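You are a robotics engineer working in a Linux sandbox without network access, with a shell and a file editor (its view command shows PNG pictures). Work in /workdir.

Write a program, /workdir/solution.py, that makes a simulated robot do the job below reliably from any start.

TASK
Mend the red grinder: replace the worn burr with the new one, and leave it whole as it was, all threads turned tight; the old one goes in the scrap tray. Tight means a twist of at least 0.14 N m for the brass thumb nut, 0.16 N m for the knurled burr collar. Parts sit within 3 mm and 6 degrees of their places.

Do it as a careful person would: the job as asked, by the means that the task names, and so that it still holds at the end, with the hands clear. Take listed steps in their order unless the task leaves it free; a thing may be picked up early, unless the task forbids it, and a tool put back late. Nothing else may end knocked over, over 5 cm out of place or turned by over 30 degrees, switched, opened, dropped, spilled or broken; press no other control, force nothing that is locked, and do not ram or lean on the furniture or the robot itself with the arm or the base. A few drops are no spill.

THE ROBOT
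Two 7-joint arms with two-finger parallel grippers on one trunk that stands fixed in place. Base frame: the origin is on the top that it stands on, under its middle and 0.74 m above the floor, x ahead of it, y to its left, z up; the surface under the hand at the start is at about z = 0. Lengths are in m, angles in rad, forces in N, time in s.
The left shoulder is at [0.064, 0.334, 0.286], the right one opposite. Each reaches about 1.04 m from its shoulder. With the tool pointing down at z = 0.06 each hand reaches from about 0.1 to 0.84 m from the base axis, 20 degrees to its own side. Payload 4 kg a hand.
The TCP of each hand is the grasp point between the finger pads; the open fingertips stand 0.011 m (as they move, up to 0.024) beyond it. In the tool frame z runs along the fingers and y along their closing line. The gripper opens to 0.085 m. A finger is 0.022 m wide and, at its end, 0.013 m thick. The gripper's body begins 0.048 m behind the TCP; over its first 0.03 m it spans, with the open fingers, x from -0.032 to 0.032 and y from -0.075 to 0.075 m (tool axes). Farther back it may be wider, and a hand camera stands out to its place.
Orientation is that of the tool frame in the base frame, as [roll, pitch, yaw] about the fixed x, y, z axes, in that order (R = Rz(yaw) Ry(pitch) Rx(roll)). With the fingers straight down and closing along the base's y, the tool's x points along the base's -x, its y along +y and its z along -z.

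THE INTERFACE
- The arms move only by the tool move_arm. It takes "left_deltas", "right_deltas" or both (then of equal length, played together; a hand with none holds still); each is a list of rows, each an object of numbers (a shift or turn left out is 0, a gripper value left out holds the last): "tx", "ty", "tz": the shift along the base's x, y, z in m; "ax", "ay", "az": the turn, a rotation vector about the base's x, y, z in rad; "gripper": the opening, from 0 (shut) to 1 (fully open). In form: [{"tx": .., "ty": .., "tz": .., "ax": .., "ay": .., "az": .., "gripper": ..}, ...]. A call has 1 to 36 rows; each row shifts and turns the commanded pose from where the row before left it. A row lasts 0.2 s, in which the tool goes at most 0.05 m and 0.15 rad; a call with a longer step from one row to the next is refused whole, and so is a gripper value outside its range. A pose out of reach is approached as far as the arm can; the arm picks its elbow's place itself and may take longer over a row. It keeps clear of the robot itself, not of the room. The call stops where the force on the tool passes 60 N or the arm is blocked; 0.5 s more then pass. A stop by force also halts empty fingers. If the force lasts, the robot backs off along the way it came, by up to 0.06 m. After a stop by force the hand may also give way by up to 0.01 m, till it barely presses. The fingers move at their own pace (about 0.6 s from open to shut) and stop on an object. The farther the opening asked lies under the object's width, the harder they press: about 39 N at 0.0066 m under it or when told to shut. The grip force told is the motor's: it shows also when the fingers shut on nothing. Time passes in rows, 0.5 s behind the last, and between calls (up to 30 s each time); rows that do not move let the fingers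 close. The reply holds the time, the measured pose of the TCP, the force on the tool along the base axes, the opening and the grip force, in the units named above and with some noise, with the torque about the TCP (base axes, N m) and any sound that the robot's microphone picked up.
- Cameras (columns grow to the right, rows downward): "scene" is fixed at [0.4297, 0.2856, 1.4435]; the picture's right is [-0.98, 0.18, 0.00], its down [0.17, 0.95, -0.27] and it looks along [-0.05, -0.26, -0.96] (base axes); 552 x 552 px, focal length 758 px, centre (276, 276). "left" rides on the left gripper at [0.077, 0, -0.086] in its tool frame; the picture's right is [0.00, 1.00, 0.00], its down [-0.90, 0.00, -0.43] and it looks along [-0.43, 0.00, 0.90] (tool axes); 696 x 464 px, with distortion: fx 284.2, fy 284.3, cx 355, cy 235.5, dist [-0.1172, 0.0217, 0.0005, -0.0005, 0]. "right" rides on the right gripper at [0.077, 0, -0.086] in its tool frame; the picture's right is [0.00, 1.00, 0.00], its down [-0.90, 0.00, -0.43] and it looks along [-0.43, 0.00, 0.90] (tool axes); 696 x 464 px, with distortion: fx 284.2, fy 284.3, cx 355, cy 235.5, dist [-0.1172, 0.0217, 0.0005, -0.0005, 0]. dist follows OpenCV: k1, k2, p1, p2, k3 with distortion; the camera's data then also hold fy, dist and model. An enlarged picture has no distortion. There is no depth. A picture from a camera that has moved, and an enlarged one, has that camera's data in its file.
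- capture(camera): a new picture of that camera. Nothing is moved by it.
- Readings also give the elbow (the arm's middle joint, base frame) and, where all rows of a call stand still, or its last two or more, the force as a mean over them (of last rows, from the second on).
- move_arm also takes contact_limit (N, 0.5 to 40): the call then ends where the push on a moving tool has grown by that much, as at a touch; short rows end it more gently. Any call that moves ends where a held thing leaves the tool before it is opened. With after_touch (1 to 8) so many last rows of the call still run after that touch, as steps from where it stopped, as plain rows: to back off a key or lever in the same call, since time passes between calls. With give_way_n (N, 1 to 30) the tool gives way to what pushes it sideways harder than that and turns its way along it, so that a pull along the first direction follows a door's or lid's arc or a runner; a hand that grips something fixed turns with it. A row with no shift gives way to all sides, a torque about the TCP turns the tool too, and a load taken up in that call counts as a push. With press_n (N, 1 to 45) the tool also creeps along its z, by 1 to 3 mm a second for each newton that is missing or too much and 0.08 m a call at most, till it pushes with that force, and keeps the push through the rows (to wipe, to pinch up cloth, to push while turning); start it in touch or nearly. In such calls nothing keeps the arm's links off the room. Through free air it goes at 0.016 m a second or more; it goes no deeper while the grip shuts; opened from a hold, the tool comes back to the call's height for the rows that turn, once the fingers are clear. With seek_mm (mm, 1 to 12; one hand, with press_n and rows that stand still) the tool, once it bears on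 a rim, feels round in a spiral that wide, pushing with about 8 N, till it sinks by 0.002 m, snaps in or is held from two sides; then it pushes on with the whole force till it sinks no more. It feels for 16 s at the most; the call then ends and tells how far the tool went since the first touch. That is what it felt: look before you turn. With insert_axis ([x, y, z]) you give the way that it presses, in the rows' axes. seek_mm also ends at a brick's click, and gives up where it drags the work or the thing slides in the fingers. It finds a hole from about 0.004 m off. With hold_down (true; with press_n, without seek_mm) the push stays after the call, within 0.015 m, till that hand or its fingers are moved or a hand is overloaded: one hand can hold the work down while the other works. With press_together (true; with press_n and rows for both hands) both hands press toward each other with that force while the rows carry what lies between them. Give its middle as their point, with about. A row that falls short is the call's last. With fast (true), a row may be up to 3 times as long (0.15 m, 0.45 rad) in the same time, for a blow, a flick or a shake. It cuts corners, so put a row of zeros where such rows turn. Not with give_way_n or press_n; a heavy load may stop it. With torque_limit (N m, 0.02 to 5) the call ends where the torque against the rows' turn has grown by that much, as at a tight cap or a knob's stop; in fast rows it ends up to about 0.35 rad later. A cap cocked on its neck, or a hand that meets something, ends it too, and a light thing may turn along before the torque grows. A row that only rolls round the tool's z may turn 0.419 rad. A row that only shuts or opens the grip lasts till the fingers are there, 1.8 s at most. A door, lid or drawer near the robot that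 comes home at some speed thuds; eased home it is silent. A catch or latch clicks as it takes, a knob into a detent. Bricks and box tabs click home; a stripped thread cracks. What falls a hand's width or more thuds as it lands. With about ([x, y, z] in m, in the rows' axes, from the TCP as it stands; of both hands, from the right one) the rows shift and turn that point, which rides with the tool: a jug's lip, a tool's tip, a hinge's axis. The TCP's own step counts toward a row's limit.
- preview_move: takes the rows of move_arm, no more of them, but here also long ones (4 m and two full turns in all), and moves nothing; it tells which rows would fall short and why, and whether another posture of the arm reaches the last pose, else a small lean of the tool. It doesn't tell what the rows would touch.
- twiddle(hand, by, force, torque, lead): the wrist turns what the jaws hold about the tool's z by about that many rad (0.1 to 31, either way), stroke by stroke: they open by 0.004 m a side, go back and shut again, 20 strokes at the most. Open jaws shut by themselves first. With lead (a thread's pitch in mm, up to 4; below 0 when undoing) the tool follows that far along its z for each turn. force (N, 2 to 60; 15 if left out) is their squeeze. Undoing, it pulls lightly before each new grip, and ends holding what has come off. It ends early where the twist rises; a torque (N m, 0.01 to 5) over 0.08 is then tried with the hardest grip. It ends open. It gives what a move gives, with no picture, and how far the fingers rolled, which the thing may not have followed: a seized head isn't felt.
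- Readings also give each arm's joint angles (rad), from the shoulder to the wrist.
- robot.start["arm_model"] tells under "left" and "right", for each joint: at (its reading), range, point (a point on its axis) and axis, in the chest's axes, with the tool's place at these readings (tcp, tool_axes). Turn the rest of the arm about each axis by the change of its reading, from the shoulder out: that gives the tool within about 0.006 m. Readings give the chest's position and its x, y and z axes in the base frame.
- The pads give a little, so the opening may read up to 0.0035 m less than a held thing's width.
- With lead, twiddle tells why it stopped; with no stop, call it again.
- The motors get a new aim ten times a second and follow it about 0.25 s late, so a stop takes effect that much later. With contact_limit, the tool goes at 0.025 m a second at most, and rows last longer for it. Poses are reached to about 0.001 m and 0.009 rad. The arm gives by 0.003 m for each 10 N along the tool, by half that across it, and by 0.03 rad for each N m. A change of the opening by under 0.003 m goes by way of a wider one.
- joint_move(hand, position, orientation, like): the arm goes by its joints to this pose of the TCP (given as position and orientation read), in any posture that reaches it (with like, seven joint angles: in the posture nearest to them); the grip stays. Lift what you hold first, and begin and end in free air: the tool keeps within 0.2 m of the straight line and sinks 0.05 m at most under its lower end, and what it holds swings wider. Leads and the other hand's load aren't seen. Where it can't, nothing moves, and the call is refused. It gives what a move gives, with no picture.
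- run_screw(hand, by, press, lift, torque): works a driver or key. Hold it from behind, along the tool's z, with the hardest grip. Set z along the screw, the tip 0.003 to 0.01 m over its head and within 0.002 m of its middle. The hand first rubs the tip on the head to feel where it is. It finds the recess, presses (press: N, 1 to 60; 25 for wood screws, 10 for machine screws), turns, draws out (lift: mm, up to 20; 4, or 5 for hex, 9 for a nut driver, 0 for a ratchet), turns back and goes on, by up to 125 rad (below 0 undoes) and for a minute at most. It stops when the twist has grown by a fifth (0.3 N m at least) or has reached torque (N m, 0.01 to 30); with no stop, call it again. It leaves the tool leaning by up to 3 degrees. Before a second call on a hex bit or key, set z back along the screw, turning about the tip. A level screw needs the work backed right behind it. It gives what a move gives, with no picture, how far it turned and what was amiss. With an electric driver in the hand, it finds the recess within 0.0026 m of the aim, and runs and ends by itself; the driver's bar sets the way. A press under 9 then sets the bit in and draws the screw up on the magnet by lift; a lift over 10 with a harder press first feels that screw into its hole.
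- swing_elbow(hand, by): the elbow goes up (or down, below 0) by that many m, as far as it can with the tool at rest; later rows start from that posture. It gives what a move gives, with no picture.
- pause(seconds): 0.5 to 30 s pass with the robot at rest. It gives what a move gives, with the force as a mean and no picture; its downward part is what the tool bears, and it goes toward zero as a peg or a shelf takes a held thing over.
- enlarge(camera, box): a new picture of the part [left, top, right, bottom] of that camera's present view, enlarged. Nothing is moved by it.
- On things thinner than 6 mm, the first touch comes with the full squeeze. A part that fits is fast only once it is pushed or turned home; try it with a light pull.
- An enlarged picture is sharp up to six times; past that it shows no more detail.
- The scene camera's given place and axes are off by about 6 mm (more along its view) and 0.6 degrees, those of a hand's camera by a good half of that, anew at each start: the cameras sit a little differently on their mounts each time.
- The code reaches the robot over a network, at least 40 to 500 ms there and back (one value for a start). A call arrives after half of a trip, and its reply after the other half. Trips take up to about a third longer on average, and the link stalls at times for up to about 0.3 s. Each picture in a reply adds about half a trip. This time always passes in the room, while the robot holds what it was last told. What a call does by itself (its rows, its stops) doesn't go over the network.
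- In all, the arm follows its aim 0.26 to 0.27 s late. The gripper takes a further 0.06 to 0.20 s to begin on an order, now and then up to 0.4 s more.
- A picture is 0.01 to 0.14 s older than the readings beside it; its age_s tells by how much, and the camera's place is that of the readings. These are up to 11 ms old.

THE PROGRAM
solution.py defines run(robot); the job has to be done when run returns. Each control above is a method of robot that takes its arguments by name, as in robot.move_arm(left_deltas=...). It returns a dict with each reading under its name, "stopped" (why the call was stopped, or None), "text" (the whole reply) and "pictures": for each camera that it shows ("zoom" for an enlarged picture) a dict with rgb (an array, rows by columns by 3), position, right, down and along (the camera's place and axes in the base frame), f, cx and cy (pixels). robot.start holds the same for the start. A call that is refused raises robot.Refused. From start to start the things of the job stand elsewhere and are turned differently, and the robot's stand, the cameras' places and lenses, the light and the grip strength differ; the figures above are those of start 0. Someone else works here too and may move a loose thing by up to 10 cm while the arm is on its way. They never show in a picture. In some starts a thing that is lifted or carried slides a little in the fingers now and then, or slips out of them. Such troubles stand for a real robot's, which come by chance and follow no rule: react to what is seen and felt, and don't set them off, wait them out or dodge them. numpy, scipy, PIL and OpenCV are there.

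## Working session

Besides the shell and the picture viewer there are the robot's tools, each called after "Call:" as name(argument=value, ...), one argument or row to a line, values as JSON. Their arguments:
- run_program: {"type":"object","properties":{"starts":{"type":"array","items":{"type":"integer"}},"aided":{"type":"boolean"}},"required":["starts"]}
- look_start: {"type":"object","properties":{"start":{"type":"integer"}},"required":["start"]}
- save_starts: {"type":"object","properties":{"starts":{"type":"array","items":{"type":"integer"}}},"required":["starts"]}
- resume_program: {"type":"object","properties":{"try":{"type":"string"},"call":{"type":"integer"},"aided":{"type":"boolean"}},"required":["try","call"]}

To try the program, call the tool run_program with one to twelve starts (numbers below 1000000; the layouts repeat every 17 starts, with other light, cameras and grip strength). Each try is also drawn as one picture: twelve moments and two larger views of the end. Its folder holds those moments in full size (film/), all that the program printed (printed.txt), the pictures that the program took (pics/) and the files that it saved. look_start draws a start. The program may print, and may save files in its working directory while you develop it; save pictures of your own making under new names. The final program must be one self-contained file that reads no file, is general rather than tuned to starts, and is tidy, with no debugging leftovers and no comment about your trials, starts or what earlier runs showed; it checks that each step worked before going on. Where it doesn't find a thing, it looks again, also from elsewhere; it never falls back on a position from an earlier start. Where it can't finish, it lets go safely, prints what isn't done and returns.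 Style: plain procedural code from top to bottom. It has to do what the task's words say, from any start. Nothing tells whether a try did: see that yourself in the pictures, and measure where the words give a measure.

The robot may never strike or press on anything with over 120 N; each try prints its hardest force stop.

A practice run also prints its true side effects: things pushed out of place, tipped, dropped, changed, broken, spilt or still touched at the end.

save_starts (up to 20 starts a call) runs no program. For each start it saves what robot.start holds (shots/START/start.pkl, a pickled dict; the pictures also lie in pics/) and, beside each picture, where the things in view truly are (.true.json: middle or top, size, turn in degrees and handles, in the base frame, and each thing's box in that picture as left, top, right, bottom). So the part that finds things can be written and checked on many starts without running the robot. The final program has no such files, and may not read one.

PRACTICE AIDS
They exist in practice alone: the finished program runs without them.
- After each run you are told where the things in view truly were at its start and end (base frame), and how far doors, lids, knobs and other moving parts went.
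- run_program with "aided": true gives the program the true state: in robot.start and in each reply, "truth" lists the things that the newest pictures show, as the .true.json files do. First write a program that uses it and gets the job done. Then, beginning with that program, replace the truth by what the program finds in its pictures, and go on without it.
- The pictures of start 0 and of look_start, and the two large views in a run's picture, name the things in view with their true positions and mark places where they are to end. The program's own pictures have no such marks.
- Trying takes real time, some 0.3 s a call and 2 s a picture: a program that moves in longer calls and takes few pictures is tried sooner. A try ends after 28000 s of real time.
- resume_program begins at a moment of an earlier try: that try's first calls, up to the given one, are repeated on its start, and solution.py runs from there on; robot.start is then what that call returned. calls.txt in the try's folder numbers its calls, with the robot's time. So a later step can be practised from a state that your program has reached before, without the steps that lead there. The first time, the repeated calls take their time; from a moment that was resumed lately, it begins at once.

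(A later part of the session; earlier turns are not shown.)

View /workdir/v/a.png

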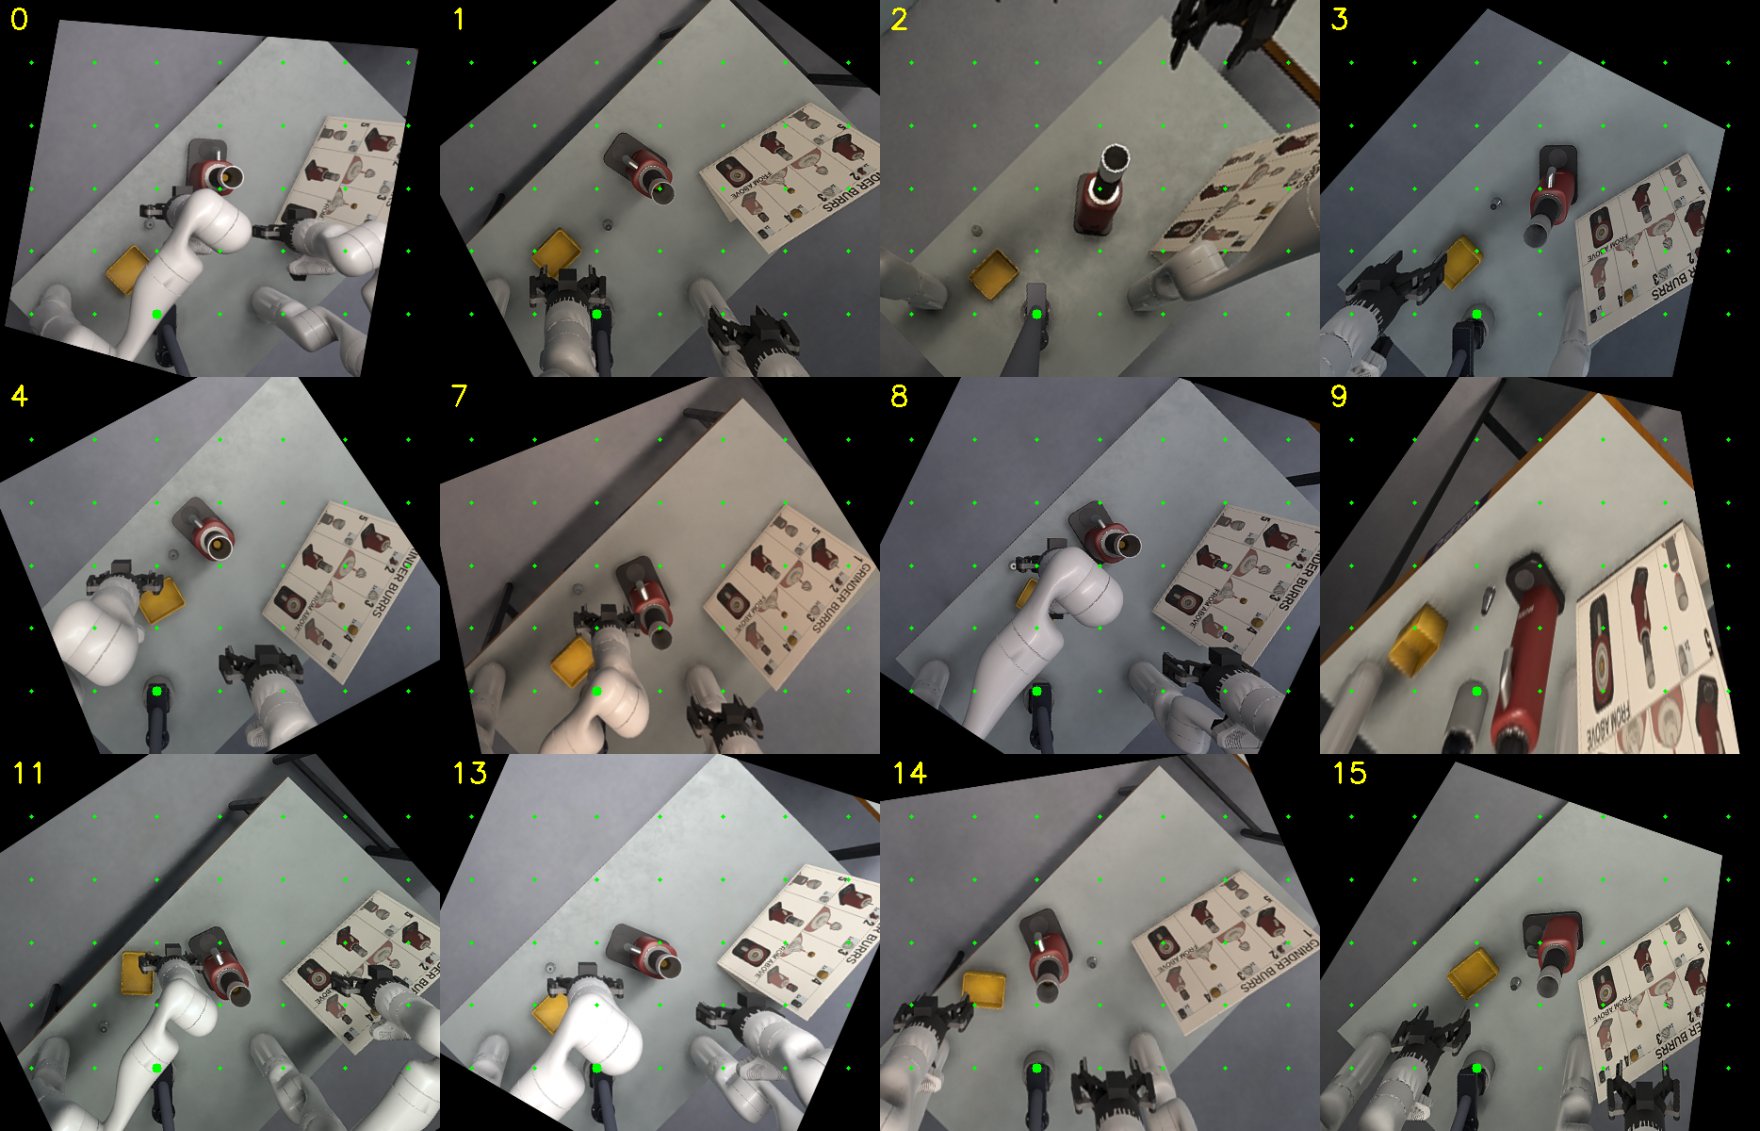

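```bash
cd /workdir; cat > skel.py <<'EOF'
import numpy as np, cv2, time, pickle
from scipy.spatial.transform import Rotation as Rot
H='right'
arm={}
LOG=[]
T0=time.time()
def down(yaw): return Rot.from_euler('z',yaw)*Rot.from_matrix(np.diag([-1.,1,-1]))
def note(r):
    arm['r']=r; arm['at']=np.array(r[H+'_position']); arm['R']=Rot.from_euler('xyz',r[H+'_orientation']); return r
def sync():
    e=(arm['R']*down(arm['yaw']).inv()).as_rotvec()
    arm['yaw']+=e[2]; arm['aim']=arm['at'].copy(); arm['aimR']=arm['R']
def show(tag):
    r=arm['r']; e=(arm['R']*down(arm['yaw']).inv()).as_rotvec()
    print(tag,'W%.0f'%(time.time()-T0),'t',r['time_s'],r[H+'_position'],'yaw %.2f'%arm['yaw'],np.round(e,3),'F',r.get(H+'_mean force',r[H+'_force']),'M',r[H+'_ft_torque'][2],'o',r[H+'_opening'],r[H+'_grasp_force'],'j',r[H+'_joint angles'][0],r[H+'_joint angles'][2],r[H+'_joint angles'][6],(r['stopped'] or '')[:110],r.get('sound') or '')
def rows(robot,rs,**kw):
    rs=[{k:float(v) for k,v in r.items()} for r in rs]
    r=note(robot.move_arm(right_deltas=rs,**kw))
    n=len(rs)
    if r['stopped'] and 'in row' in r['stopped']: n=int(r['stopped'].split('in row')[1].split()[0].strip(':,'))
    for x in rs[:n]:
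        arm['aim']=arm['aim']+[x.get(k,0) for k in ('tx','ty','tz')]; arm['aimR']=Rot.from_rotvec([x.get(k,0) for k in ('ax','ay','az')])*arm['aimR']; arm['yaw']+=x.get('az',0)
    if r['stopped'] or 'press_n' in kw: sync()
    for l in r['text'].split('\n'):
        if not l.startswith(('left_','right_','chest','time_s','stopped')) and 'joints allow' not in l: print('      |',l)
    return r
def go(robot,p,yaw=None,grip=None,step=0.045,**kw):
    if yaw is None: yaw=arm['yaw']
    d=np.array(p)-arm['aim']; w=(down(arm['yaw'])*arm['aimR'].inv()).as_rotvec(); w[2]=yaw-arm['yaw']
    n=max(1,int(np.ceil(max(np.linalg.norm(d)/step,np.linalg.norm(w)/0.145))))
    row=dict(tx=d[0]/n,ty=d[1]/n,tz=d[2]/n,ax=0,ay=0,az=w[2]/n)
    rs=[dict(row) for i in range(n)]; rs[0].update(ax=w[0],ay=w[1])
    if grip is not None: rs[0]['gripper']=grip
    while rs:
        r=rows(robot,rs[:36],**kw); rs=rs[36:]
        if r['stopped']: break
    return r
def settle(robot,p):
    for i in range(4):
        e=np.array(p)-arm['at']
        if np.linalg.norm(e[:2])<0.0006 and abs(e[2])<0.001: break
        rows(robot,[dict(tx=0.7*e[0],ty=0.7*e[1],tz=0.7*e[2]),{}])
def grip(robot,g): return rows(robot,[dict(gripper=g),{},{}])
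def look(robot,tag,name=None,box=None):
    r=robot.capture(camera=H) if box is None else robot.enlarge(camera=H,box=box)
    T={x['name']:x for x in r['truth']}
    arm['T'].update(T)
    pic=r['pictures'][H if box is None else 'zoom']
    LOG.append(dict(tag=tag,pic=pic,at=arm['at'],R=arm['R'].as_matrix(),truth=dict(arm['T']),seen=list(T),opening=arm['r'][H+'_opening']))
    arm['pic']=pic if box is None else arm['pic']
    if name:
        t=T.get(name)
        print('   ',tag,name,t and (t['centre'],t['yaw'],t['tilt'],'rel',np.round(1000*(np.array(t['centre'])-arm['at']),1)))
    return T
def zoom(robot,tag,P,size,name=None):
    R=arm['R'].as_matrix(); q=R.T@(np.array(P)-arm['at'])-[0.077,0,-0.086]
    z=q@[-0.43,0,0.903]; x=q[1]/z; y=q@[-0.903,0,-0.43]/z; r2=x*x+y*y; s=1-0.1172*r2+0.0217*r2*r2
    u,v=355+284*x*s,235.5+284*y*s; k=max(39,284*size/z)
    return look(robot,tag,name,[int(max(0,u-k)),int(max(0,v-k)),int(min(696,u+k)),int(min(464,v+k))])
def xy(name): return np.array(arm['T'][name].get('centre',arm['T'][name].get('top'))[:2])
HIGH=0.30
def travel(robot,p,yaw=None,grip=None):
    if arm['aim'][2]<HIGH-0.005: go(robot,[*arm['aim'][:2],HIGH])
    go(robot,[p[0],p[1],HIGH],yaw,grip)
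def free_yaw(p):
    g=xy('red grinder'); a=np.arctan2(*(p-g)[::-1])-np.pi
    a=(a+2.8+np.pi)%(2*np.pi)-np.pi-2.8
    return float(np.clip(a,-4.6,-0.8))
def spot(taken):
    best=None
    for x in np.arange(0.16,0.7,0.02):
        for y in np.arange(-0.4,0.1,0.02):
            p=np.array([x,y])
            c=min([np.linalg.norm(p-xy('red grinder'))-0.10,np.linalg.norm(p-xy('new burr'))-0.02,np.linalg.norm(p-xy('scrap'))-0.06,np.linalg.norm(p)-0.08,np.linalg.norm(p-[0.06,-0.33])-0.08,(0.5-x-y)*0.7,(x+y+0.06)*0.7+0.0 if x>0.3 else y+0.35]+[np.linalg.norm(p-q)-0.03 for q in taken])
            s=min(c,0.1)-0.02*np.linalg.norm(p-xy('red grinder'))
            if best is None or s>best[0]: best=(s,p)
    print('spot',best); return best[1]
def put(robot,name,p,z,height,openg,yaw=None):
    yaw=free_yaw(p) if yaw is None else yaw
    travel(robot,p,yaw); show('carried'); look(robot,'carried',name)
    go(robot,[*p,z+0.012]); go(robot,[*p,z-0.015],step=0.002,contact_limit=3); show('put')
    grip(robot,openg); go(robot,[*arm['aim'][:2],height+0.06]); look(robot,'placed',name); zoom(robot,'placed',[*p,height],0.06 if height>0.04 else 0.035)
def pick(robot,name,z,height,openg):
    for k in range(4):
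        p=xy(name); travel(robot,p,free_yaw(p),openg); look(robot,'high',name)
        if np.linalg.norm(p-xy(name))>0.005: continue
        go(robot,[*p,height+0.05]); zoom(robot,'hover',[*p,height],0.06 if height>0.04 else 0.035,name)
        if np.linalg.norm(p-xy(name))>0.005: continue
        p=xy(name); go(robot,[*p,z],step=0.012); settle(robot,[*p,z]); grip(robot,0); show('picked')
        inhand(robot,'gripped',name,height-z)
        if arm['r'][H+'_opening']>0.01: return
        grip(robot,openg)
def inhand(robot,tag,name,dz):
    zoom(robot,tag,arm['at']+[0,0,dz],0.05 if 'funnel' in name or 'collar' in name else 0.025,name)
def unscrew(robot,name,g,z,pitch,openg):
    travel(robot,g,-4.6,openg); go(robot,[*g,z+0.05]); zoom(robot,'above',[*g,z-0.005],0.05,name); go(robot,[*g,z],step=0.012); settle(robot,[*g,z])
    for k in range(14):
        pre=[dict(tz=-0.0025),dict(gripper=openg)]+[dict(az=-0.41)]*10+[{}] if k else []
        r=rows(robot,pre+[dict(gripper=0)]+[dict(az=0.41,tz=pitch*0.41/6.283)]*10+[dict(tz=0.00125)]*2+[{}]*3); show('undo')
        if r[H+'_mean force'][2]>-(4.5 if 'collar' in name else 2.5):
            r=rows(robot,[dict(tz=0.00125)]*2+[{}]*3); show('pull')
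            if r[H+'_mean force'][2]>-4.5: break
            rows(robot,[dict(tz=-0.0025)])
    go(robot,[*g,z+0.04],step=0.01); show('off'); inhand(robot,'lifted',name,0)
def seat(robot,name,g,z,top,dz,yaw):
    travel(robot,g,yaw); go(robot,[*g,top+0.015]); inhand(robot,'before',name,dz)
    if arm['r'][H+'_opening']<0.01: raise RuntimeError('dropped')
    aim=g-(xy(name)-arm['at'][:2])
    go(robot,[*aim,top+0.004]); settle(robot,[*aim,top+0.004]); show('aimed')
    go(robot,[*arm['aim'][:2],z-0.008],step=0.0015,contact_limit=4); show('seat'); inhand(robot,'seated',name,dz)
    if arm['at'][2]>z+0.003:
        rows(robot,[{}]*3,press_n=6,seek_mm=4); show('seek'); inhand(robot,'seated',name,dz)
def screw(robot,name,g,pitch,openg,total):
    done=0
    for k in range(16):
        pre=[dict(gripper=openg)]+[dict(az=0.41)]*10+[{},dict(gripper=0)] if k else []
        if pre: rows(robot,pre); settle(robot,[*g,arm['at'][2]]) if k==1 else None
        fast=int(np.clip((total-1.0-done)/0.41,0,10)); slow=min(int((10-fast)*0.41/0.12),26)
        y0=arm['yaw']
        r=rows(robot,[dict(az=-0.41,tz=-pitch*0.41/6.283)]*fast+[dict(az=-0.12,tz=-pitch*0.12/6.283)]*slow,torque_limit=0.2); done+=y0-arm['yaw']; show('screw %.2f'%done)
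        if r['stopped']: break
    for k in range(12):
        r=rows(robot,[dict(az=-0.02)]); print('tight',round(arm['yaw'],3),r[H+'_ft_torque'][2])
        if r[H+'_ft_torque'][2]>0.3: break
    grip(robot,openg); go(robot,[*g,arm['aim'][2]+0.05]); zoom(robot,'done',[*g,arm['aim'][2]-0.055],0.05,name)
def job(robot):
    note(robot.start); arm['yaw']=0; sync(); arm['T']={x['name']:x for x in robot.start['truth']}
    d=np.array([0.27,0.45,0.45])-robot.start['left_position']; n=int(np.linalg.norm(d)/0.045)+1
    note(robot.move_arm(left_deltas=[dict(tx=d[0]/n,ty=d[1]/n,tz=d[2]/n)]*n))
    go(robot,[0.36,-0.2,0.45],-np.pi/2); look(robot,'survey'); show('survey')
    go(robot,[0.30,0.08,0.45]); look(robot,'survey'); show('survey')
    g=xy('bean funnel')
    for yaw,z,off in ((-0.8,0.38,0.0),(-2.3,0.30,0.04),(-3.9,0.36,0.05),(-3.9,0.285,0)):
        go(robot,[g[0]+off*np.cos(yaw),g[1]+off*np.sin(yaw),z],yaw); rows(robot,[{}]); look(robot,'cal'); zoom(robot,'cal',[*g,0.251],0.045); show('cal')
    taken=[]
    for i in range(3): taken.append(spot(taken))
    F,C,N='bean funnel','knurled burr collar','brass thumb nut'
    go(robot,[*g,0.243],step=0.012); settle(robot,[*g,0.243]); grip(robot,0); show('funnel'); inhand(robot,'gripped',F,0.008)
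    go(robot,[*g,0.27],step=0.005); show('lift')
    put(robot,F,taken[0],0.048,0.056,1)
    unscrew(robot,C,g,0.195,0.0015,0.88); put(robot,C,taken[1],0.055,0.066,1)
    unscrew(robot,N,g,0.2015,0.001,0.4); put(robot,N,taken[2],0.026,0.015,0.55)
    travel(robot,g,-2,0.6); go(robot,[*g,0.225]); zoom(robot,'above',[*g,0.176],0.04,'worn burr'); go(robot,[*g,0.1765],step=0.008); settle(robot,[*g,0.1765]); grip(robot,0); show('worn')
    go(robot,[*g,0.22],step=0.005); show('lift'); zoom(robot,'spindle',[*g,0.17],0.05,'worn burr')
    put(robot,'worn burr',xy('scrap'),0.029,0.028,0.55,-1.6)
    pick(robot,'new burr',0.0245,0.024,0.7); seat(robot,'new burr',g,0.1765,0.211,0,-2.0); grip(robot,0.55); go(robot,[*g,0.23]); zoom(robot,'done',[*g,0.176],0.04,'new burr')
    pick(robot,N,0.025,0.015,0.6); seat(robot,N,g,0.207,0.211,-0.01,-0.6); screw(robot,N,g,0.001,0.4,37.7)
    pick(robot,C,0.055,0.066,1); seat(robot,C,g,0.198,0.246,0.011,-0.6); screw(robot,C,g,0.0015,0.88,12.5)
    pick(robot,F,0.048,0.056,1); seat(robot,F,g,0.243,0.254,0.008,-2.0); grip(robot,1); go(robot,[*g,0.32]); look(robot,'end',F)
def run(robot):
    try: job(robot)
    except RuntimeError as e:
        print('FAILED',e); travel(robot,[0.3,-0.1]); look(robot,'lost')
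    finally:
        for l in LOG: l['pic']=dict(l['pic'],rgb=cv2.imencode('.png',l['pic']['rgb'])[1])
        pickle.dump(LOG,open('log.pkl','wb'))
    print('.'*2500)
EOF
cp skel.py solution.py; sed -i "s/    print('.'\*2500)//" solution.py
```

```text
(no output)
```

Call:
run_program(
  starts=[2,4,11,12],
  aided=true,
)

```text
start 2: the program ran to its end; ended at 641 s after 255 calls; force stops 0; side effects: none; picture: runs/009_start2/film.png
truly, at the start (base frame, m): red grinder middle [0.344, -0.179, 0.093], turned 85.0 degrees; new burr middle [0.262, 0.192, 0.012], turned 51.0 degrees; bean funnel middle [0.313, -0.176, 0.223], turned 85.0 degrees; brass thumb nut middle [0.313, -0.176, 0.183], turned 85.0 degrees; knurled burr collar middle [0.313, -0.176, 0.173], turned 85.0 degrees; worn burr middle [0.313, -0.176, 0.164], turned 85.0 degrees; scrap top [0.12, 0.134, 0.004], turned 135.0 degrees; leaflet middle [0.3, -0.559, 0.133], turned 140.0 degrees
truly, at the end (base frame, m): red grinder middle [0.343, -0.179, 0.093], turned 85.0 degrees; new burr middle [0.312, -0.176, 0.164], turned 2.0 degrees; bean funnel middle [0.313, -0.176, 0.231], turned 163.0 degrees; knurled burr collar middle [0.312, -0.176, 0.173], turned -61.0 degrees; worn burr middle [0.119, 0.133, 0.016], turned 107.0 degrees; scrap top [0.12, 0.134, 0.004], turned 135.0 degrees; leaflet middle [0.3, -0.559, 0.133], turned 140.0 degrees
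[-0.321, 1.094]
      | head pan, tilt: [-0.321, 1.094]
    done knurled burr collar ([0.312, -0.176, 0.173], -61.0, 0, 'rel', array([ -0.8,   0.5, -72.5]))
      | head pan, tilt: [-0.321, 1.094]
      | head pan, tilt: [-0.321, 1.094]
    high bean funnel ([0.171, -0.028, 0.029], -123.0, 73, 'rel', array([  -2.1,   -0.9, -274. ]))
      | head pan, tilt: [-0.321, 1.094]
    hover bean funnel ([0.171, -0.028, 0.029], -123.0, 73, 'rel', array([ -1. ,  -3.4, -77.8]))
      | head pan, tilt: [-0.321, 1.094]
      | head pan, tilt: [-0.321, 1.094]
      | head pan, tilt: [-0.321, 1.094]
      | head pan, tilt: [-0.321, 1.094]
      | head pan, tilt: [-0.321, 1.094]
picked W1106 t 610.1 [0.1709, -0.0284, 0.0486] yaw -0.80 [ 0.    -0.     0.009] F [-0.12, 0.05, 0.16] M -0.01 o 0.0604 44.3 j -1.66 -2.688 1.775  
    gripped bean funnel ([0.17, -0.026, 0.029], -129.0, 73, 'rel', array([ -0.9,   2.4, -19.6]))
      | head pan, tilt: [-0.321, 1.094]
      | head pan, tilt: [-0.321, 1.094]
      | head pan, tilt: [-0.321, 1.094]
    before bean funnel ([0.313, -0.176, 0.247], 163.0, 73, 'rel', array([  1.6,   1.9, -19.5]))
      | head pan, tilt: [-0.321, 1.094]
      | head pan, tilt: [-0.321, 1.094]
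      | head pan, tilt: [-0.321, 1.094]
      | head pan, tilt: [-0.321, 1.094]
      | head pan, tilt: [-0.321, 1.094]
aimed W1132 t 624.8 [0.312, -0.178, 0.2583] yaw -2.00 [ 0.    -0.002  0.01 ] F [0.4, -0.5, -0.9] M -0.01 o 0.0604 44.1 j -1.546 -1.92 0.827  
      | head pan, tilt: [-0.321, 1.094]
seat W1136 t 627.4 [0.3117, -0.1772, 0.2501] yaw -1.99 [ 0.    -0.002  0.   ] F [-0.5, 0.2, 0.3] M 0.05 o 0.0604 44.4 j -1.557 -1.92 0.852 stopped in row 8 (right hand): the force on the tool changed by as much as was asked; the commanded pose now l 
    seated bean funnel ([0.313, -0.176, 0.231], 163.0, 73, 'rel', array([  1.3,   1.2, -19.1]))
      | the right tool went since the first touch: [-0.0014, -0.0013, 0.0007]
      | head pan, tilt: [-0.321, 1.094]
seek W1153 t 635.7 [0.3099, -0.1786, 0.2508] yaw -1.95 [ 0.009 -0.014  0.   ] F [-0.56, 0.18, 5.23] M 0.01 o 0.06 41.7 j -1.511 -1.899 0.853 stopped in row 3 (right hand): it sank and bears again, or is held from two sides; the commanded pose is now t 
    seated bean funnel ([0.312, -0.176, 0.232], 163.0, 72, 'rel', array([  2.1,   2.6, -18.8]))
      | head pan, tilt: [-0.321, 1.094]
      | head pan, tilt: [-0.321, 1.094]
    end bean funnel ([0.313, -0.176, 0.231], 163.0, 74, 'rel', array([ -2.2,  -0.5, -88.3]))

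start 4: the program ran to its end; ended at 547 s after 245 calls; force stops 0; side effects: none; picture: runs/009_start4/film.png
truly, at the start (base frame, m): red grinder middle [0.52, -0.142, 0.093], turned 134.0 degrees; new burr middle [0.434, -0.049, 0.012], turned 15.0 degrees; bean funnel middle [0.497, -0.164, 0.223], turned 134.0 degrees; brass thumb nut middle [0.497, -0.164, 0.183], turned 134.0 degrees; knurled burr collar middle [0.497, -0.164, 0.173], turned 134.0 degrees; worn burr middle [0.497, -0.164, 0.164], turned 134.0 degrees; scrap top [0.294, -0.007, 0.004], turned -60.0 degrees; scrap tray middle [0.294, -0.007, 0.014], turned -60.0 degrees; leaflet middle [0.375, -0.519, 0.133], turned 149.0 degrees
truly, at the end (base frame, m): red grinder middle [0.519, -0.142, 0.093], turned 134.0 degrees; new burr middle [0.497, -0.164, 0.164], turned -52.0 degrees; bean funnel middle [0.497, -0.164, 0.223], turned -117.0 degrees; brass thumb nut middle [0.497, -0.164, 0.183], turned 171.0 degrees; knurled burr collar middle [0.497, -0.164, 0.173], turned -7.0 degrees; worn burr middle [0.295, -0.007, 0.016], turned 158.0 degrees; scrap top [0.294, -0.007, 0.004], turned -60.0 degrees; scrap tray middle [0.294, -0.007, 0.014], turned -60.0 degrees; leaflet middle [0.375, -0.519, 0.133], turned 149.0 degrees
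0.4, -21.7]))
aimed W853 t 454.6 [0.4971, -0.1641, 0.2504] yaw -0.60 [-0.002 -0.001 -0.001] F [0.1, -0.5, -2.9] M 0.0 o 0.0596 48.7 j -0.33 -1.655 1.337  
seat W866 t 462.7 [0.4961, -0.164, 0.1984] yaw -0.60 [-0.001 -0.002 -0.   ] F [3.0, 1.0, -2.2] M 0.0 o 0.0596 48.2 j -0.339 -1.611 1.285 stopped in row 36 (right hand): the force on the tool changed by as much as was asked; the commanded pose now  
    seated knurled burr collar ([0.497, -0.164, 0.176], -12.0, 0, 'rel', array([  0.9,   0. , -22.4]))
screw 4.10 W879 t 466.7 [0.4965, -0.1647, 0.1975] yaw -4.70 [ 0.005 -0.002  0.004] F [5.6, 0.8, -2.4] M 0.0 o 0.0596 48.5 j 1.103 1.358 -1.189  
screw 8.20 W907 t 481.3 [0.4966, -0.165, 0.1968] yaw -4.70 [ 0.    -0.004  0.001] F [-4.9, -1.3, -0.5] M -0.01 o 0.06 48.4 j 1.108 1.361 -1.194  
screw 12.20 W926 t 492.0 [0.4963, -0.1625, 0.196] yaw -4.60 [ 0.003 -0.003  0.004] F [-6.2, 2.6, 0.4] M 0.08 o 0.06 48.4 j 0.955 0.951 -1.337  
screw 12.39 W936 t 499.6 [0.498, -0.1653, 0.1957] yaw -0.69 [-0.004  0.001  0.   ] F [-0.7, -0.1, -0.6] M -0.2 o 0.0594 48.5 j -0.339 -1.445 1.285 stopped in row 3 (right hand): the torque grew by the amount asked; the commanded pose is now the measured one 
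tight -0.715 0.25
tight -0.735 0.28
tight -0.755 0.26
tight -0.775 0.28
tight -0.795 0.31
    done knurled burr collar ([0.497, -0.164, 0.173], -7.0, 0, 'rel', array([  1.9,  -0.2, -72.6]))
    high bean funnel ([0.481, -0.341, 0.028], 94.0, 0, 'rel', array([ 2.00e-01,  1.70e+00, -2.72e+02]))
    hover bean funnel ([0.481, -0.341, 0.028], 94.0, 0, 'rel', array([ -0.9,   0.3, -77. ]))
picked W970 t 525.0 [0.4806, -0.3407, 0.0479] yaw -4.60 [-0.002  0.     0.008] F [-0.08, -0.17, 0.03] M 0.0 o 0.0598 48.4 j -0.323 -0.433 -1.868  
    gripped bean funnel ([0.481, -0.341, 0.028], 94.0, 0, 'rel', array([  0.4,  -0.3, -19.9]))
    before bean funnel ([0.496, -0.164, 0.249], -117.0, 0, 'rel', array([  0.4,   0.2, -19.7]))
aimed W992 t 539.4 [0.4972, -0.1647, 0.2585] yaw -2.00 [ 0.002 -0.001  0.005] F [0.4, 0.2, -1.1] M 0.05 o 0.0598 48.8 j -0.302 -1.232 0.206  
seat W997 t 542.8 [0.4969, -0.1637, 0.2427] yaw -1.99 [-0. -0.  0.] F [-0.8, 0.5, -0.4] M 0.01 o 0.0598 48.1 j -0.297 -1.216 0.192 stopped in row 13 (right hand): the force on the tool changed by as much as was asked; the commanded pose now  
    seated bean funnel ([0.497, -0.164, 0.223], -117.0, 0, 'rel', array([  0.1,  -0.3, -19.7]))
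    end bean funnel ([0.497, -0.164, 0.223], -117.0, 0, 'rel', array([ -0.9,  -0.5, -97.8]))

start 11: the program crashed; ended at 10 s after 9 calls; force stops 0; side effects: none; picture: runs/009_start11/film.png
truly, at the start (base frame, m): red grinder middle [0.344, -0.183, 0.093], turned 114.0 degrees; new burr middle [0.132, 0.176, 0.012], turned -8.0 degrees; bean funnel middle [0.316, -0.196, 0.223], turned 114.0 degrees; brass thumb nut middle [0.316, -0.196, 0.183], turned 114.0 degrees; knurled burr collar middle [0.316, -0.196, 0.173], turned 114.0 degrees; scrap top [0.305, 0.066, 0.004], turned 177.0 degrees; scrap tray middle [0.305, 0.066, 0.014], turned 177.0 degrees; leaflet middle [0.342, -0.611, 0.133], turned 132.0 degrees
truly, at the end (base frame, m): red grinder middle [0.344, -0.183, 0.093], turned 114.0 degrees; new burr middle [0.132, 0.176, 0.012], turned -8.0 degrees; bean funnel middle [0.316, -0.196, 0.223], turned 114.0 degrees; brass thumb nut middle [0.316, -0.196, 0.183], turned 114.0 degrees; knurled burr collar middle [0.316, -0.196, 0.173], turned 114.0 degrees; scrap top [0.305, 0.066, 0.004], turned 177.0 degrees; leaflet middle [0.342, -0.611, 0.133], turned 132.0 degrees
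      | right hand out of reach, approached as far as the arm can: row 6 (row 6: joint 6, 7 at its end (1 is at the shoulder); short by 0.01 m and 0.07 rad)
survey W8 t 5.7 [0.391, -0.3074, 0.4375] yaw -1.57 [-0.007 -0.002  0.786] F [0.3, -0.5, -1.0] M 0.01 o 0.0848 0.0 j 1.08 2.147 -3.068  
      | right hand out of reach, approached as far as the arm can: row 1 (row 1: joint 6, 7 at its end (1 is at the shoulder); short by 0.036 m and 0.0 rad)
survey W11 t 6.8 [0.3898, -0.3038, 0.4362] yaw -1.57 [-0.005 -0.002  0.785] F [-0.1, 0.3, -0.1] M 0.01 o 0.0848 0.0 j 1.082 2.161 -3.06  
Traceback (most recent call last):
  File "solution.py", line 151, in run
    try: job(robot)
         ~~~^^^^^^^
  File "solution.py", line 134, in job
    go(robot,[g[0]+off*np.cos(yaw),g[1]+off*np.sin(yaw),z],yaw); rows(robot,[{}]); look(robot,'cal'); zoom(robot,'cal',[*g,0.251],0.045); show('cal')
                                                                                                      ~~~~^^^^^^^^^^^^^^^^^^^^^^^^^^^^^^
  File "solution.py", line 59, in zoom
    return look(robot,tag,name,[int(max(0,u-k)),int(max(0,v-k)),int(min(696,u+k)),int(min(464,v+k))])
  File "solution.py", line 45, in look
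    r=robot.capture(camera=H) if box is None else robot.enlarge(camera=H,box=box)
                                                  ~~~~~~~~~~~~~^^^^^^^^^^^^^^^^^^
Refused: 905 is not a number from 0 to 696

start 12: the program ran to its end; ended at 310 s after 123 calls; force stops 0; side effects: none; picture: runs/009_start12/film.png
truly, at the start (base frame, m): red grinder middle [0.283, -0.14, 0.093], turned 114.0 degrees; new burr middle [0.323, 0.131, 0.012], turned 2.0 degrees; bean funnel middle [0.254, -0.152, 0.223], turned 114.0 degrees; brass thumb nut middle [0.254, -0.152, 0.183], turned 114.0 degrees; knurled burr collar middle [0.254, -0.152, 0.173], turned 114.0 degrees; worn burr middle [0.254, -0.152, 0.164], turned 114.0 degrees; scrap top [0.208, 0.072, 0.004], turned -156.0 degrees
truly, at the end (base frame, m): red grinder middle [0.283, -0.14, 0.093], turned 114.0 degrees; new burr middle [0.329, 0.127, 0.012], turned 22.0 degrees; bean funnel middle [0.48, -0.179, 0.028], turned 146.0 degrees; brass thumb nut middle [0.56, -0.3, 0.008], turned 38.0 degrees; knurled burr collar middle [0.422, -0.301, 0.033], turned 143.0 degrees; worn burr middle [0.208, 0.069, 0.016], turned 134.0 degrees; scrap top [0.208, 0.072, 0.004], turned -156.0 degrees; scrap tray middle [0.208, 0.072, 0.014], turned -156.0 degrees
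.1521, 0.2137] yaw -0.50 [-0.003  0.002 -0.005] F [0.03, 0.0, -0.39] M -0.01 o 0.0196 42.2 j -1.358 -1.951 2.105  
off W407 t 231.7 [0.2541, -0.1529, 0.2427] yaw -0.50 [-0.001  0.001 -0.005] F [-1.0, -0.2, 0.3] M -0.05 o 0.0196 41.8 j -1.274 -1.948 1.962  
    lifted brass thumb nut ([0.254, -0.153, 0.223], -141.0, 0, 'rel', array([ -0.1,  -0.1, -19.7]))
carried W424 t 239.4 [0.5604, -0.2994, 0.302] yaw -3.67 [-0.003 -0.003 -0.001] F [0.2, -1.0, -0.2] M 0.0 o 0.0194 42.0 j -2.478 -1.646 0.082  
    carried brass thumb nut ([0.561, -0.3, 0.28], 38.0, 0, 'rel', array([  0.6,  -0.6, -22. ]))
put W436 t 244.8 [0.56, -0.299, 0.0293] yaw -3.67 [-0.002 -0.001 -0.   ] F [0.5, 0.3, 0.3] M 0.05 o 0.0194 41.5 j -2.475 -1.876 0.319 stopped in row 8 (right hand): the force on the tool changed by as much as was asked; the commanded pose now l 
    placed brass thumb nut ([0.56, -0.3, 0.008], 38.0, 0, 'rel', array([ -0.2,  -1.9, -67. ]))
    above worn burr ([0.254, -0.152, 0.164], 114.0, 0, 'rel', array([  2.3,   0.3, -61.3]))
worn W463 t 266.8 [0.2539, -0.1522, 0.1763] yaw -2.00 [ 0.001  0.006 -0.001] F [0.3, 0.07, 0.16] M 0.0 o 0.0332 41.3 j -1.281 -1.583 1.164  
lift W468 t 269.6 [0.2545, -0.1537, 0.2203] yaw -2.00 [ 0.002  0.005 -0.001] F [-1.0, -0.2, -1.3] M -0.01 o 0.0332 41.7 j -1.127 -1.403 1.093  
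    spindle worn burr ([0.255, -0.154, 0.208], 113.0, 0, 'rel', array([  0.5,  -0.3, -12.3]))
carried W477 t 273.8 [0.2082, 0.0696, 0.3012] yaw -1.60 [0.    0.004 0.002] F [0.1, 0.2, -1.4] M 0.0 o 0.0329 40.5 j -1.159 -1.714 0.974  
    carried worn burr ([0.208, 0.069, 0.284], 134.0, 1, 'rel', array([ -0.2,  -0.6, -17.2]))
put W486 t 279.1 [0.2085, 0.0689, 0.0329] yaw -1.60 [ 0.002  0.002 -0.   ] F [0.6, -0.5, 0.0] M 0.04 o 0.0329 40.6 j -1.374 -2.18 1.244 stopped in row 6 (right hand): the force on the tool changed by as much as was asked; the commanded pose now l 
    placed worn burr ([0.208, 0.069, 0.016], 134.0, 0, 'rel', array([  1. ,  -2.1, -73. ]))
    high new burr ([0.323, 0.131, 0.012], 2.0, 0, 'rel', array([  -0.8,   -2.2, -285.4]))
    hover new burr ([0.323, 0.131, 0.012], 2.0, 0, 'rel', array([  0.9,  -3.1, -62.2]))
picked W513 t 297.9 [0.3231, 0.1308, 0.0247] yaw -1.72 [-0.003  0.004 -0.001] F [-0.02, -0.2, 0.27] M -0.03 o 0.0332 41.7 j -1.627 -2.18 1.096  
    gripped new burr ([0.323, 0.13, 0.012], 2.0, 0, 'rel', array([ -0.1,  -0.8, -12.7]))
    before new burr ([0.329, 0.127, 0.012], 22.0, 0, 'rel', array([  75.9,  280. , -210.4]))
FAILED dropped
```

```bash
cd /workdir; ls runs/009_start2; for s in 2 4 12; do echo == $s; grep -v "head pan" runs/009_start$s/printed.txt | grep -E "^    [a-z]|\||Trace" | sed 's/array//; s/knurled burr //; s/brass thumb //' | cut -c1-150; done
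```

```text
calls.txt
film
film.png
log.pkl
pics
printed.txt
solution.py
== 2
    gripped bean funnel ([0.312, -0.176, 0.223], 84.0, 0, 'rel', ([ -0.7,   0.1, -19.6]))
      | heard: thud
    carried bean funnel ([0.173, -0.027, 0.029], -119.0, 73, 'rel', ([ -27.3,   12.7, -270.3]))
    placed bean funnel ([0.171, -0.028, 0.029], -123.0, 73, 'rel', ([-32.9,   6.8, -85.9]))
    above collar ([0.313, -0.176, 0.173], 85.0, 0, 'rel', ([  0.1,   0.1, -72.9]))
    lifted collar ([0.313, -0.177, 0.216], -54.0, 0, 'rel', ([  1. ,  -0.6, -19.7]))
    carried collar ([0.537, -0.22, 0.278], 143.0, 0, 'rel', ([ -0.4,   1. , -20.8]))
    placed collar ([0.538, -0.22, 0.033], 143.0, 0, 'rel', ([  0.4,   0. , -94.1]))
    above nut ([0.313, -0.176, 0.183], 85.0, 0, 'rel', ([ -1.5,   0.5, -68.3]))
    lifted nut ([0.313, -0.176, 0.223], 173.0, 0, 'rel', ([ -0.1,  -0.4, -22. ]))
    carried nut ([0.32, 0.02, 0.278], 119.0, 0, 'rel', ([ -0.6,   0.5, -24.5]))
    placed nut ([0.321, 0.022, 0.008], 119.0, 0, 'rel', ([  0.2,   2. , -66.6]))
    above worn burr ([0.313, -0.176, 0.164], 85.0, 0, 'rel', ([ -0.7,  -1.3, -59. ]))
    spindle worn burr ([0.312, -0.177, 0.206], 84.0, 0, 'rel', ([ -0.3,  -0.6, -13.3]))
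    carried worn burr ([0.118, 0.133, 0.286], 107.0, 0, 'rel', ([ -0.5,   0.1, -12.9]))
    placed worn burr ([0.119, 0.133, 0.016], 107.0, 0, 'rel', ([ -1.9,  -1. , -72.5]))
    high new burr ([0.262, 0.192, 0.012], 51.0, 0, 'rel', ([   0. ,   -0.6, -286.9]))
    hover new burr ([0.262, 0.192, 0.012], 51.0, 0, 'rel', ([  0.6,   0.9, -60.5]))
    gripped new burr ([0.262, 0.192, 0.012], 51.0, 0, 'rel', ([  0.2,   0.5, -13.1]))
    before new burr ([0.314, -0.176, 0.213], 14.0, 0, 'rel', ([  0.2,   0.8, -13.1]))
    seated new burr ([0.312, -0.176, 0.164], 14.0, 0, 'rel', ([ -0.1,   0. , -13.1]))
    done new burr ([0.312, -0.176, 0.164], 14.0, 0, 'rel', ([  0.1,   0.5, -66.7]))
    high nut ([0.321, 0.022, 0.008], 119.0, 0, 'rel', ([  -0.6,    1.1, -291.1]))
    hover nut ([0.321, 0.022, 0.008], 119.0, 0, 'rel', ([ -0.4,   0.9, -55.6]))
    gripped nut ([0.321, 0.022, 0.008], 119.0, 0, 'rel', ([ -0.1,   0.1, -17.6]))
    before nut ([0.313, -0.177, 0.207], 168.0, 0, 'rel', ([ -0.3,   0.2, -19. ]))
    seated nut ([0.314, -0.175, 0.193], 168.0, 0, 'rel', ([  0.3,   0. , -18.7]))
      | the right tool went since the first touch: [-0.0013, -0.0006, -0.003]
    seated nut ([0.313, -0.176, 0.19], 168.0, 0, 'rel', ([  0.6,  -0.7, -18.7]))
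    done nut ([0.313, -0.176, 0.183], 134.0, 0, 'rel', ([ -0.6,   0.4, -67.5]))
    high collar ([0.538, -0.22, 0.033], 143.0, 0, 'rel', ([   2.4,   -0.5, -265.9]))
    hover collar ([0.538, -0.22, 0.033], 143.0, 0, 'rel', ([  0. ,  -0.6, -81. ]))
    gripped collar ([0.538, -0.221, 0.033], 143.0, 0, 'rel', ([  0.3,  -0.5, -21.8]))
    before collar ([0.311, -0.176, 0.239], -60.0, 0, 'rel', ([ -0.3,   0.4, -21.8]))
    seated collar ([0.313, -0.176, 0.176], -60.0, 0, 'rel', ([  0.1,   0.3, -22. ]))
    done collar ([0.312, -0.176, 0.173], -61.0, 0, 'rel', ([ -0.8,   0.5, -72.5]))
    high bean funnel ([0.171, -0.028, 0.029], -123.0, 73, 'rel', ([  -2.1,   -0.9, -274. ]))
    hover bean funnel ([0.171, -0.028, 0.029], -123.0, 73, 'rel', ([ -1. ,  -3.4, -77.8]))
    gripped bean funnel ([0.17, -0.026, 0.029], -129.0, 73, 'rel', ([ -0.9,   2.4, -19.6]))
    before bean funnel ([0.313, -0.176, 0.247], 163.0, 73, 'rel', ([  1.6,   1.9, -19.5]))
    seated bean funnel ([0.313, -0.176, 0.231], 163.0, 73, 'rel', ([  1.3,   1.2, -19.1]))
      | the right tool went since the first touch: [-0.0014, -0.0013, 0.0007]
    seated bean funnel ([0.312, -0.176, 0.232], 163.0, 72, 'rel', ([  2.1,   2.6, -18.8]))
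    end bean funnel ([0.313, -0.176, 0.231], 163.0, 74, 'rel', ([ -2.2,  -0.5, -88.3]))
== 4
    gripped bean funnel ([0.498, -0.164, 0.223], 134.0, 0, 'rel', ([  0.9,  -0.4, -20.2]))
    carried bean funnel ([0.481, -0.343, 0.28], 94.0, 0, 'rel', ([ -0.2,  -0.6, -20.6]))
    placed bean funnel ([0.481, -0.341, 0.028], 94.0, 0, 'rel', ([  0.6,  -0.6, -90.6]))
    above collar ([0.497, -0.164, 0.173], 134.0, 0, 'rel', ([  0.7,  -0.3, -72.4]))
    lifted collar ([0.497, -0.162, 0.211], -6.0, 0, 'rel', ([ -1. ,   0.8, -22.9]))
    carried collar ([0.321, -0.179, 0.277], -23.0, 0, 'rel', ([ -0.7,   1. , -22.1]))
    placed collar ([0.32, -0.178, 0.033], -23.0, 0, 'rel', ([ -1.2,   0.1, -94. ]))
    above nut ([0.497, -0.164, 0.183], 134.0, 0, 'rel', ([  1. ,   2.2, -66.8]))
    lifted nut ([0.495, -0.166, 0.222], -141.0, 0, 'rel', ([ -0.8,   0.1, -21. ]))
    carried nut ([0.619, -0.322, 0.28], 8.0, 1, 'rel', ([  0. ,  -0.5, -21.7]))
    placed nut ([0.619, -0.322, 0.008], 8.0, 0, 'rel', ([  0.4,  -0.5, -67.1]))
    above worn burr ([0.497, -0.165, 0.164], 134.0, 0, 'rel', ([  0.3,  -1.8, -60.8]))
    spindle worn burr ([0.497, -0.164, 0.207], 135.0, 0, 'rel', ([  0.1,  -0.6, -13.2]))
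    carried worn burr ([0.294, -0.007, 0.287], 158.0, 0, 'rel', ([ -0.3,  -1. , -12.9]))
    placed worn burr ([0.295, -0.007, 0.016], 158.0, 0, 'rel', ([  0.9,  -0.5, -73.4]))
    high new burr ([0.434, -0.049, 0.012], 15.0, 0, 'rel', ([   1.3,    1.2, -288.2]))
    hover new burr ([0.434, -0.049, 0.012], 15.0, 0, 'rel', ([  2.3,   1.9, -60.7]))
    gripped new burr ([0.434, -0.049, 0.012], 15.0, 0, 'rel', ([ -0.3,  -0.2, -12.2]))
    before new burr ([0.495, -0.164, 0.213], -52.0, 0, 'rel', ([ -0.5,   0. , -12.5]))
    seated new burr ([0.497, -0.164, 0.164], -52.0, 0, 'rel', ([ -0.1,  -0.1, -12.5]))
    done new burr ([0.497, -0.164, 0.164], -52.0, 0, 'rel', ([  0.5,   0.1, -67. ]))
    high nut ([0.619, -0.322, 0.008], 8.0, 0, 'rel', ([ 1.000e-01,  1.000e+00, -2.923e+02]))
    hover nut ([0.619, -0.322, 0.008], 8.0, 0, 'rel', ([ -0.1,   1. , -55.1]))
    gripped nut ([0.619, -0.322, 0.008], 7.0, 0, 'rel', ([ -0.3,   0.2, -16.4]))
    before nut ([0.495, -0.166, 0.209], -146.0, 0, 'rel', ([ -0.3,  -0.1, -16.3]))
    seated nut ([0.497, -0.163, 0.192], -146.0, 0, 'rel', ([ -0.3,   0.8, -17. ]))
    done nut ([0.497, -0.164, 0.183], 171.0, 0, 'rel', ([ -0.6,   1.3, -68. ]))
    high collar ([0.32, -0.178, 0.033], -23.0, 0, 'rel', ([-8.00e-01,  2.00e-01, -2.67e+02]))
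    hover collar ([0.32, -0.178, 0.033], -23.0, 0, 'rel', ([  0.5,   0. , -83.8]))
    gripped collar ([0.32, -0.178, 0.033], -23.0, 0, 'rel', ([  0.2,   0.1, -22.2]))
    before collar ([0.5, -0.165, 0.238], -12.0, 0, 'rel', ([  0.1,  -0.4, -21.7]))
    seated collar ([0.497, -0.164, 0.176], -12.0, 0, 'rel', ([  0.9,   0. , -22.4]))
    done collar ([0.497, -0.164, 0.173], -7.0, 0, 'rel', ([  1.9,  -0.2, -72.6]))
    high bean funnel ([0.481, -0.341, 0.028], 94.0, 0, 'rel', ([ 2.00e-01,  1.70e+00, -2.72e+02]))
    hover bean funnel ([0.481, -0.341, 0.028], 94.0, 0, 'rel', ([ -0.9,   0.3, -77. ]))
    gripped bean funnel ([0.481, -0.341, 0.028], 94.0, 0, 'rel', ([  0.4,  -0.3, -19.9]))
    before bean funnel ([0.496, -0.164, 0.249], -117.0, 0, 'rel', ([  0.4,   0.2, -19.7]))
    seated bean funnel ([0.497, -0.164, 0.223], -117.0, 0, 'rel', ([  0.1,  -0.3, -19.7]))
    end bean funnel ([0.497, -0.164, 0.223], -117.0, 0, 'rel', ([ -0.9,  -0.5, -97.8]))
== 12
    gripped bean funnel ([0.254, -0.153, 0.223], 114.0, 0, 'rel', ([  0.3,  -1.1, -19.8]))
    carried bean funnel ([0.481, -0.179, 0.282], 146.0, 0, 'rel', ([  0.3,   0.2, -19.1]))
    placed bean funnel ([0.48, -0.179, 0.028], 146.0, 0, 'rel', ([  1.3,  -1.1, -89.2]))
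    above collar ([0.254, -0.152, 0.173], 114.0, 0, 'rel', ([ -2.2,   1. , -74.3]))
    lifted collar ([0.253, -0.152, 0.211], -24.0, 0, 'rel', ([ -1.8,   0.3, -23.7]))
    carried collar ([0.421, -0.301, 0.274], 143.0, 0, 'rel', ([  1. ,  -0.8, -26.8]))
    placed collar ([0.422, -0.301, 0.033], 143.0, 0, 'rel', ([  1.2,  -0.9, -93.4]))
    above nut ([0.254, -0.152, 0.183], 114.0, 0, 'rel', ([ -2.6,   2.4, -68.4]))
    lifted nut ([0.254, -0.153, 0.223], -141.0, 0, 'rel', ([ -0.1,  -0.1, -19.7]))
    carried nut ([0.561, -0.3, 0.28], 38.0, 0, 'rel', ([  0.6,  -0.6, -22. ]))
    placed nut ([0.56, -0.3, 0.008], 38.0, 0, 'rel', ([ -0.2,  -1.9, -67. ]))
    above worn burr ([0.254, -0.152, 0.164], 114.0, 0, 'rel', ([  2.3,   0.3, -61.3]))
    spindle worn burr ([0.255, -0.154, 0.208], 113.0, 0, 'rel', ([  0.5,  -0.3, -12.3]))
    carried worn burr ([0.208, 0.069, 0.284], 134.0, 1, 'rel', ([ -0.2,  -0.6, -17.2]))
    placed worn burr ([0.208, 0.069, 0.016], 134.0, 0, 'rel', ([  1. ,  -2.1, -73. ]))
    high new burr ([0.323, 0.131, 0.012], 2.0, 0, 'rel', ([  -0.8,   -2.2, -285.4]))
    hover new burr ([0.323, 0.131, 0.012], 2.0, 0, 'rel', ([  0.9,  -3.1, -62.2]))
    gripped new burr ([0.323, 0.13, 0.012], 2.0, 0, 'rel', ([ -0.1,  -0.8, -12.7]))
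    before new burr ([0.329, 0.127, 0.012], 22.0, 0, 'rel', ([  75.9,  280. , -210.4]))
```

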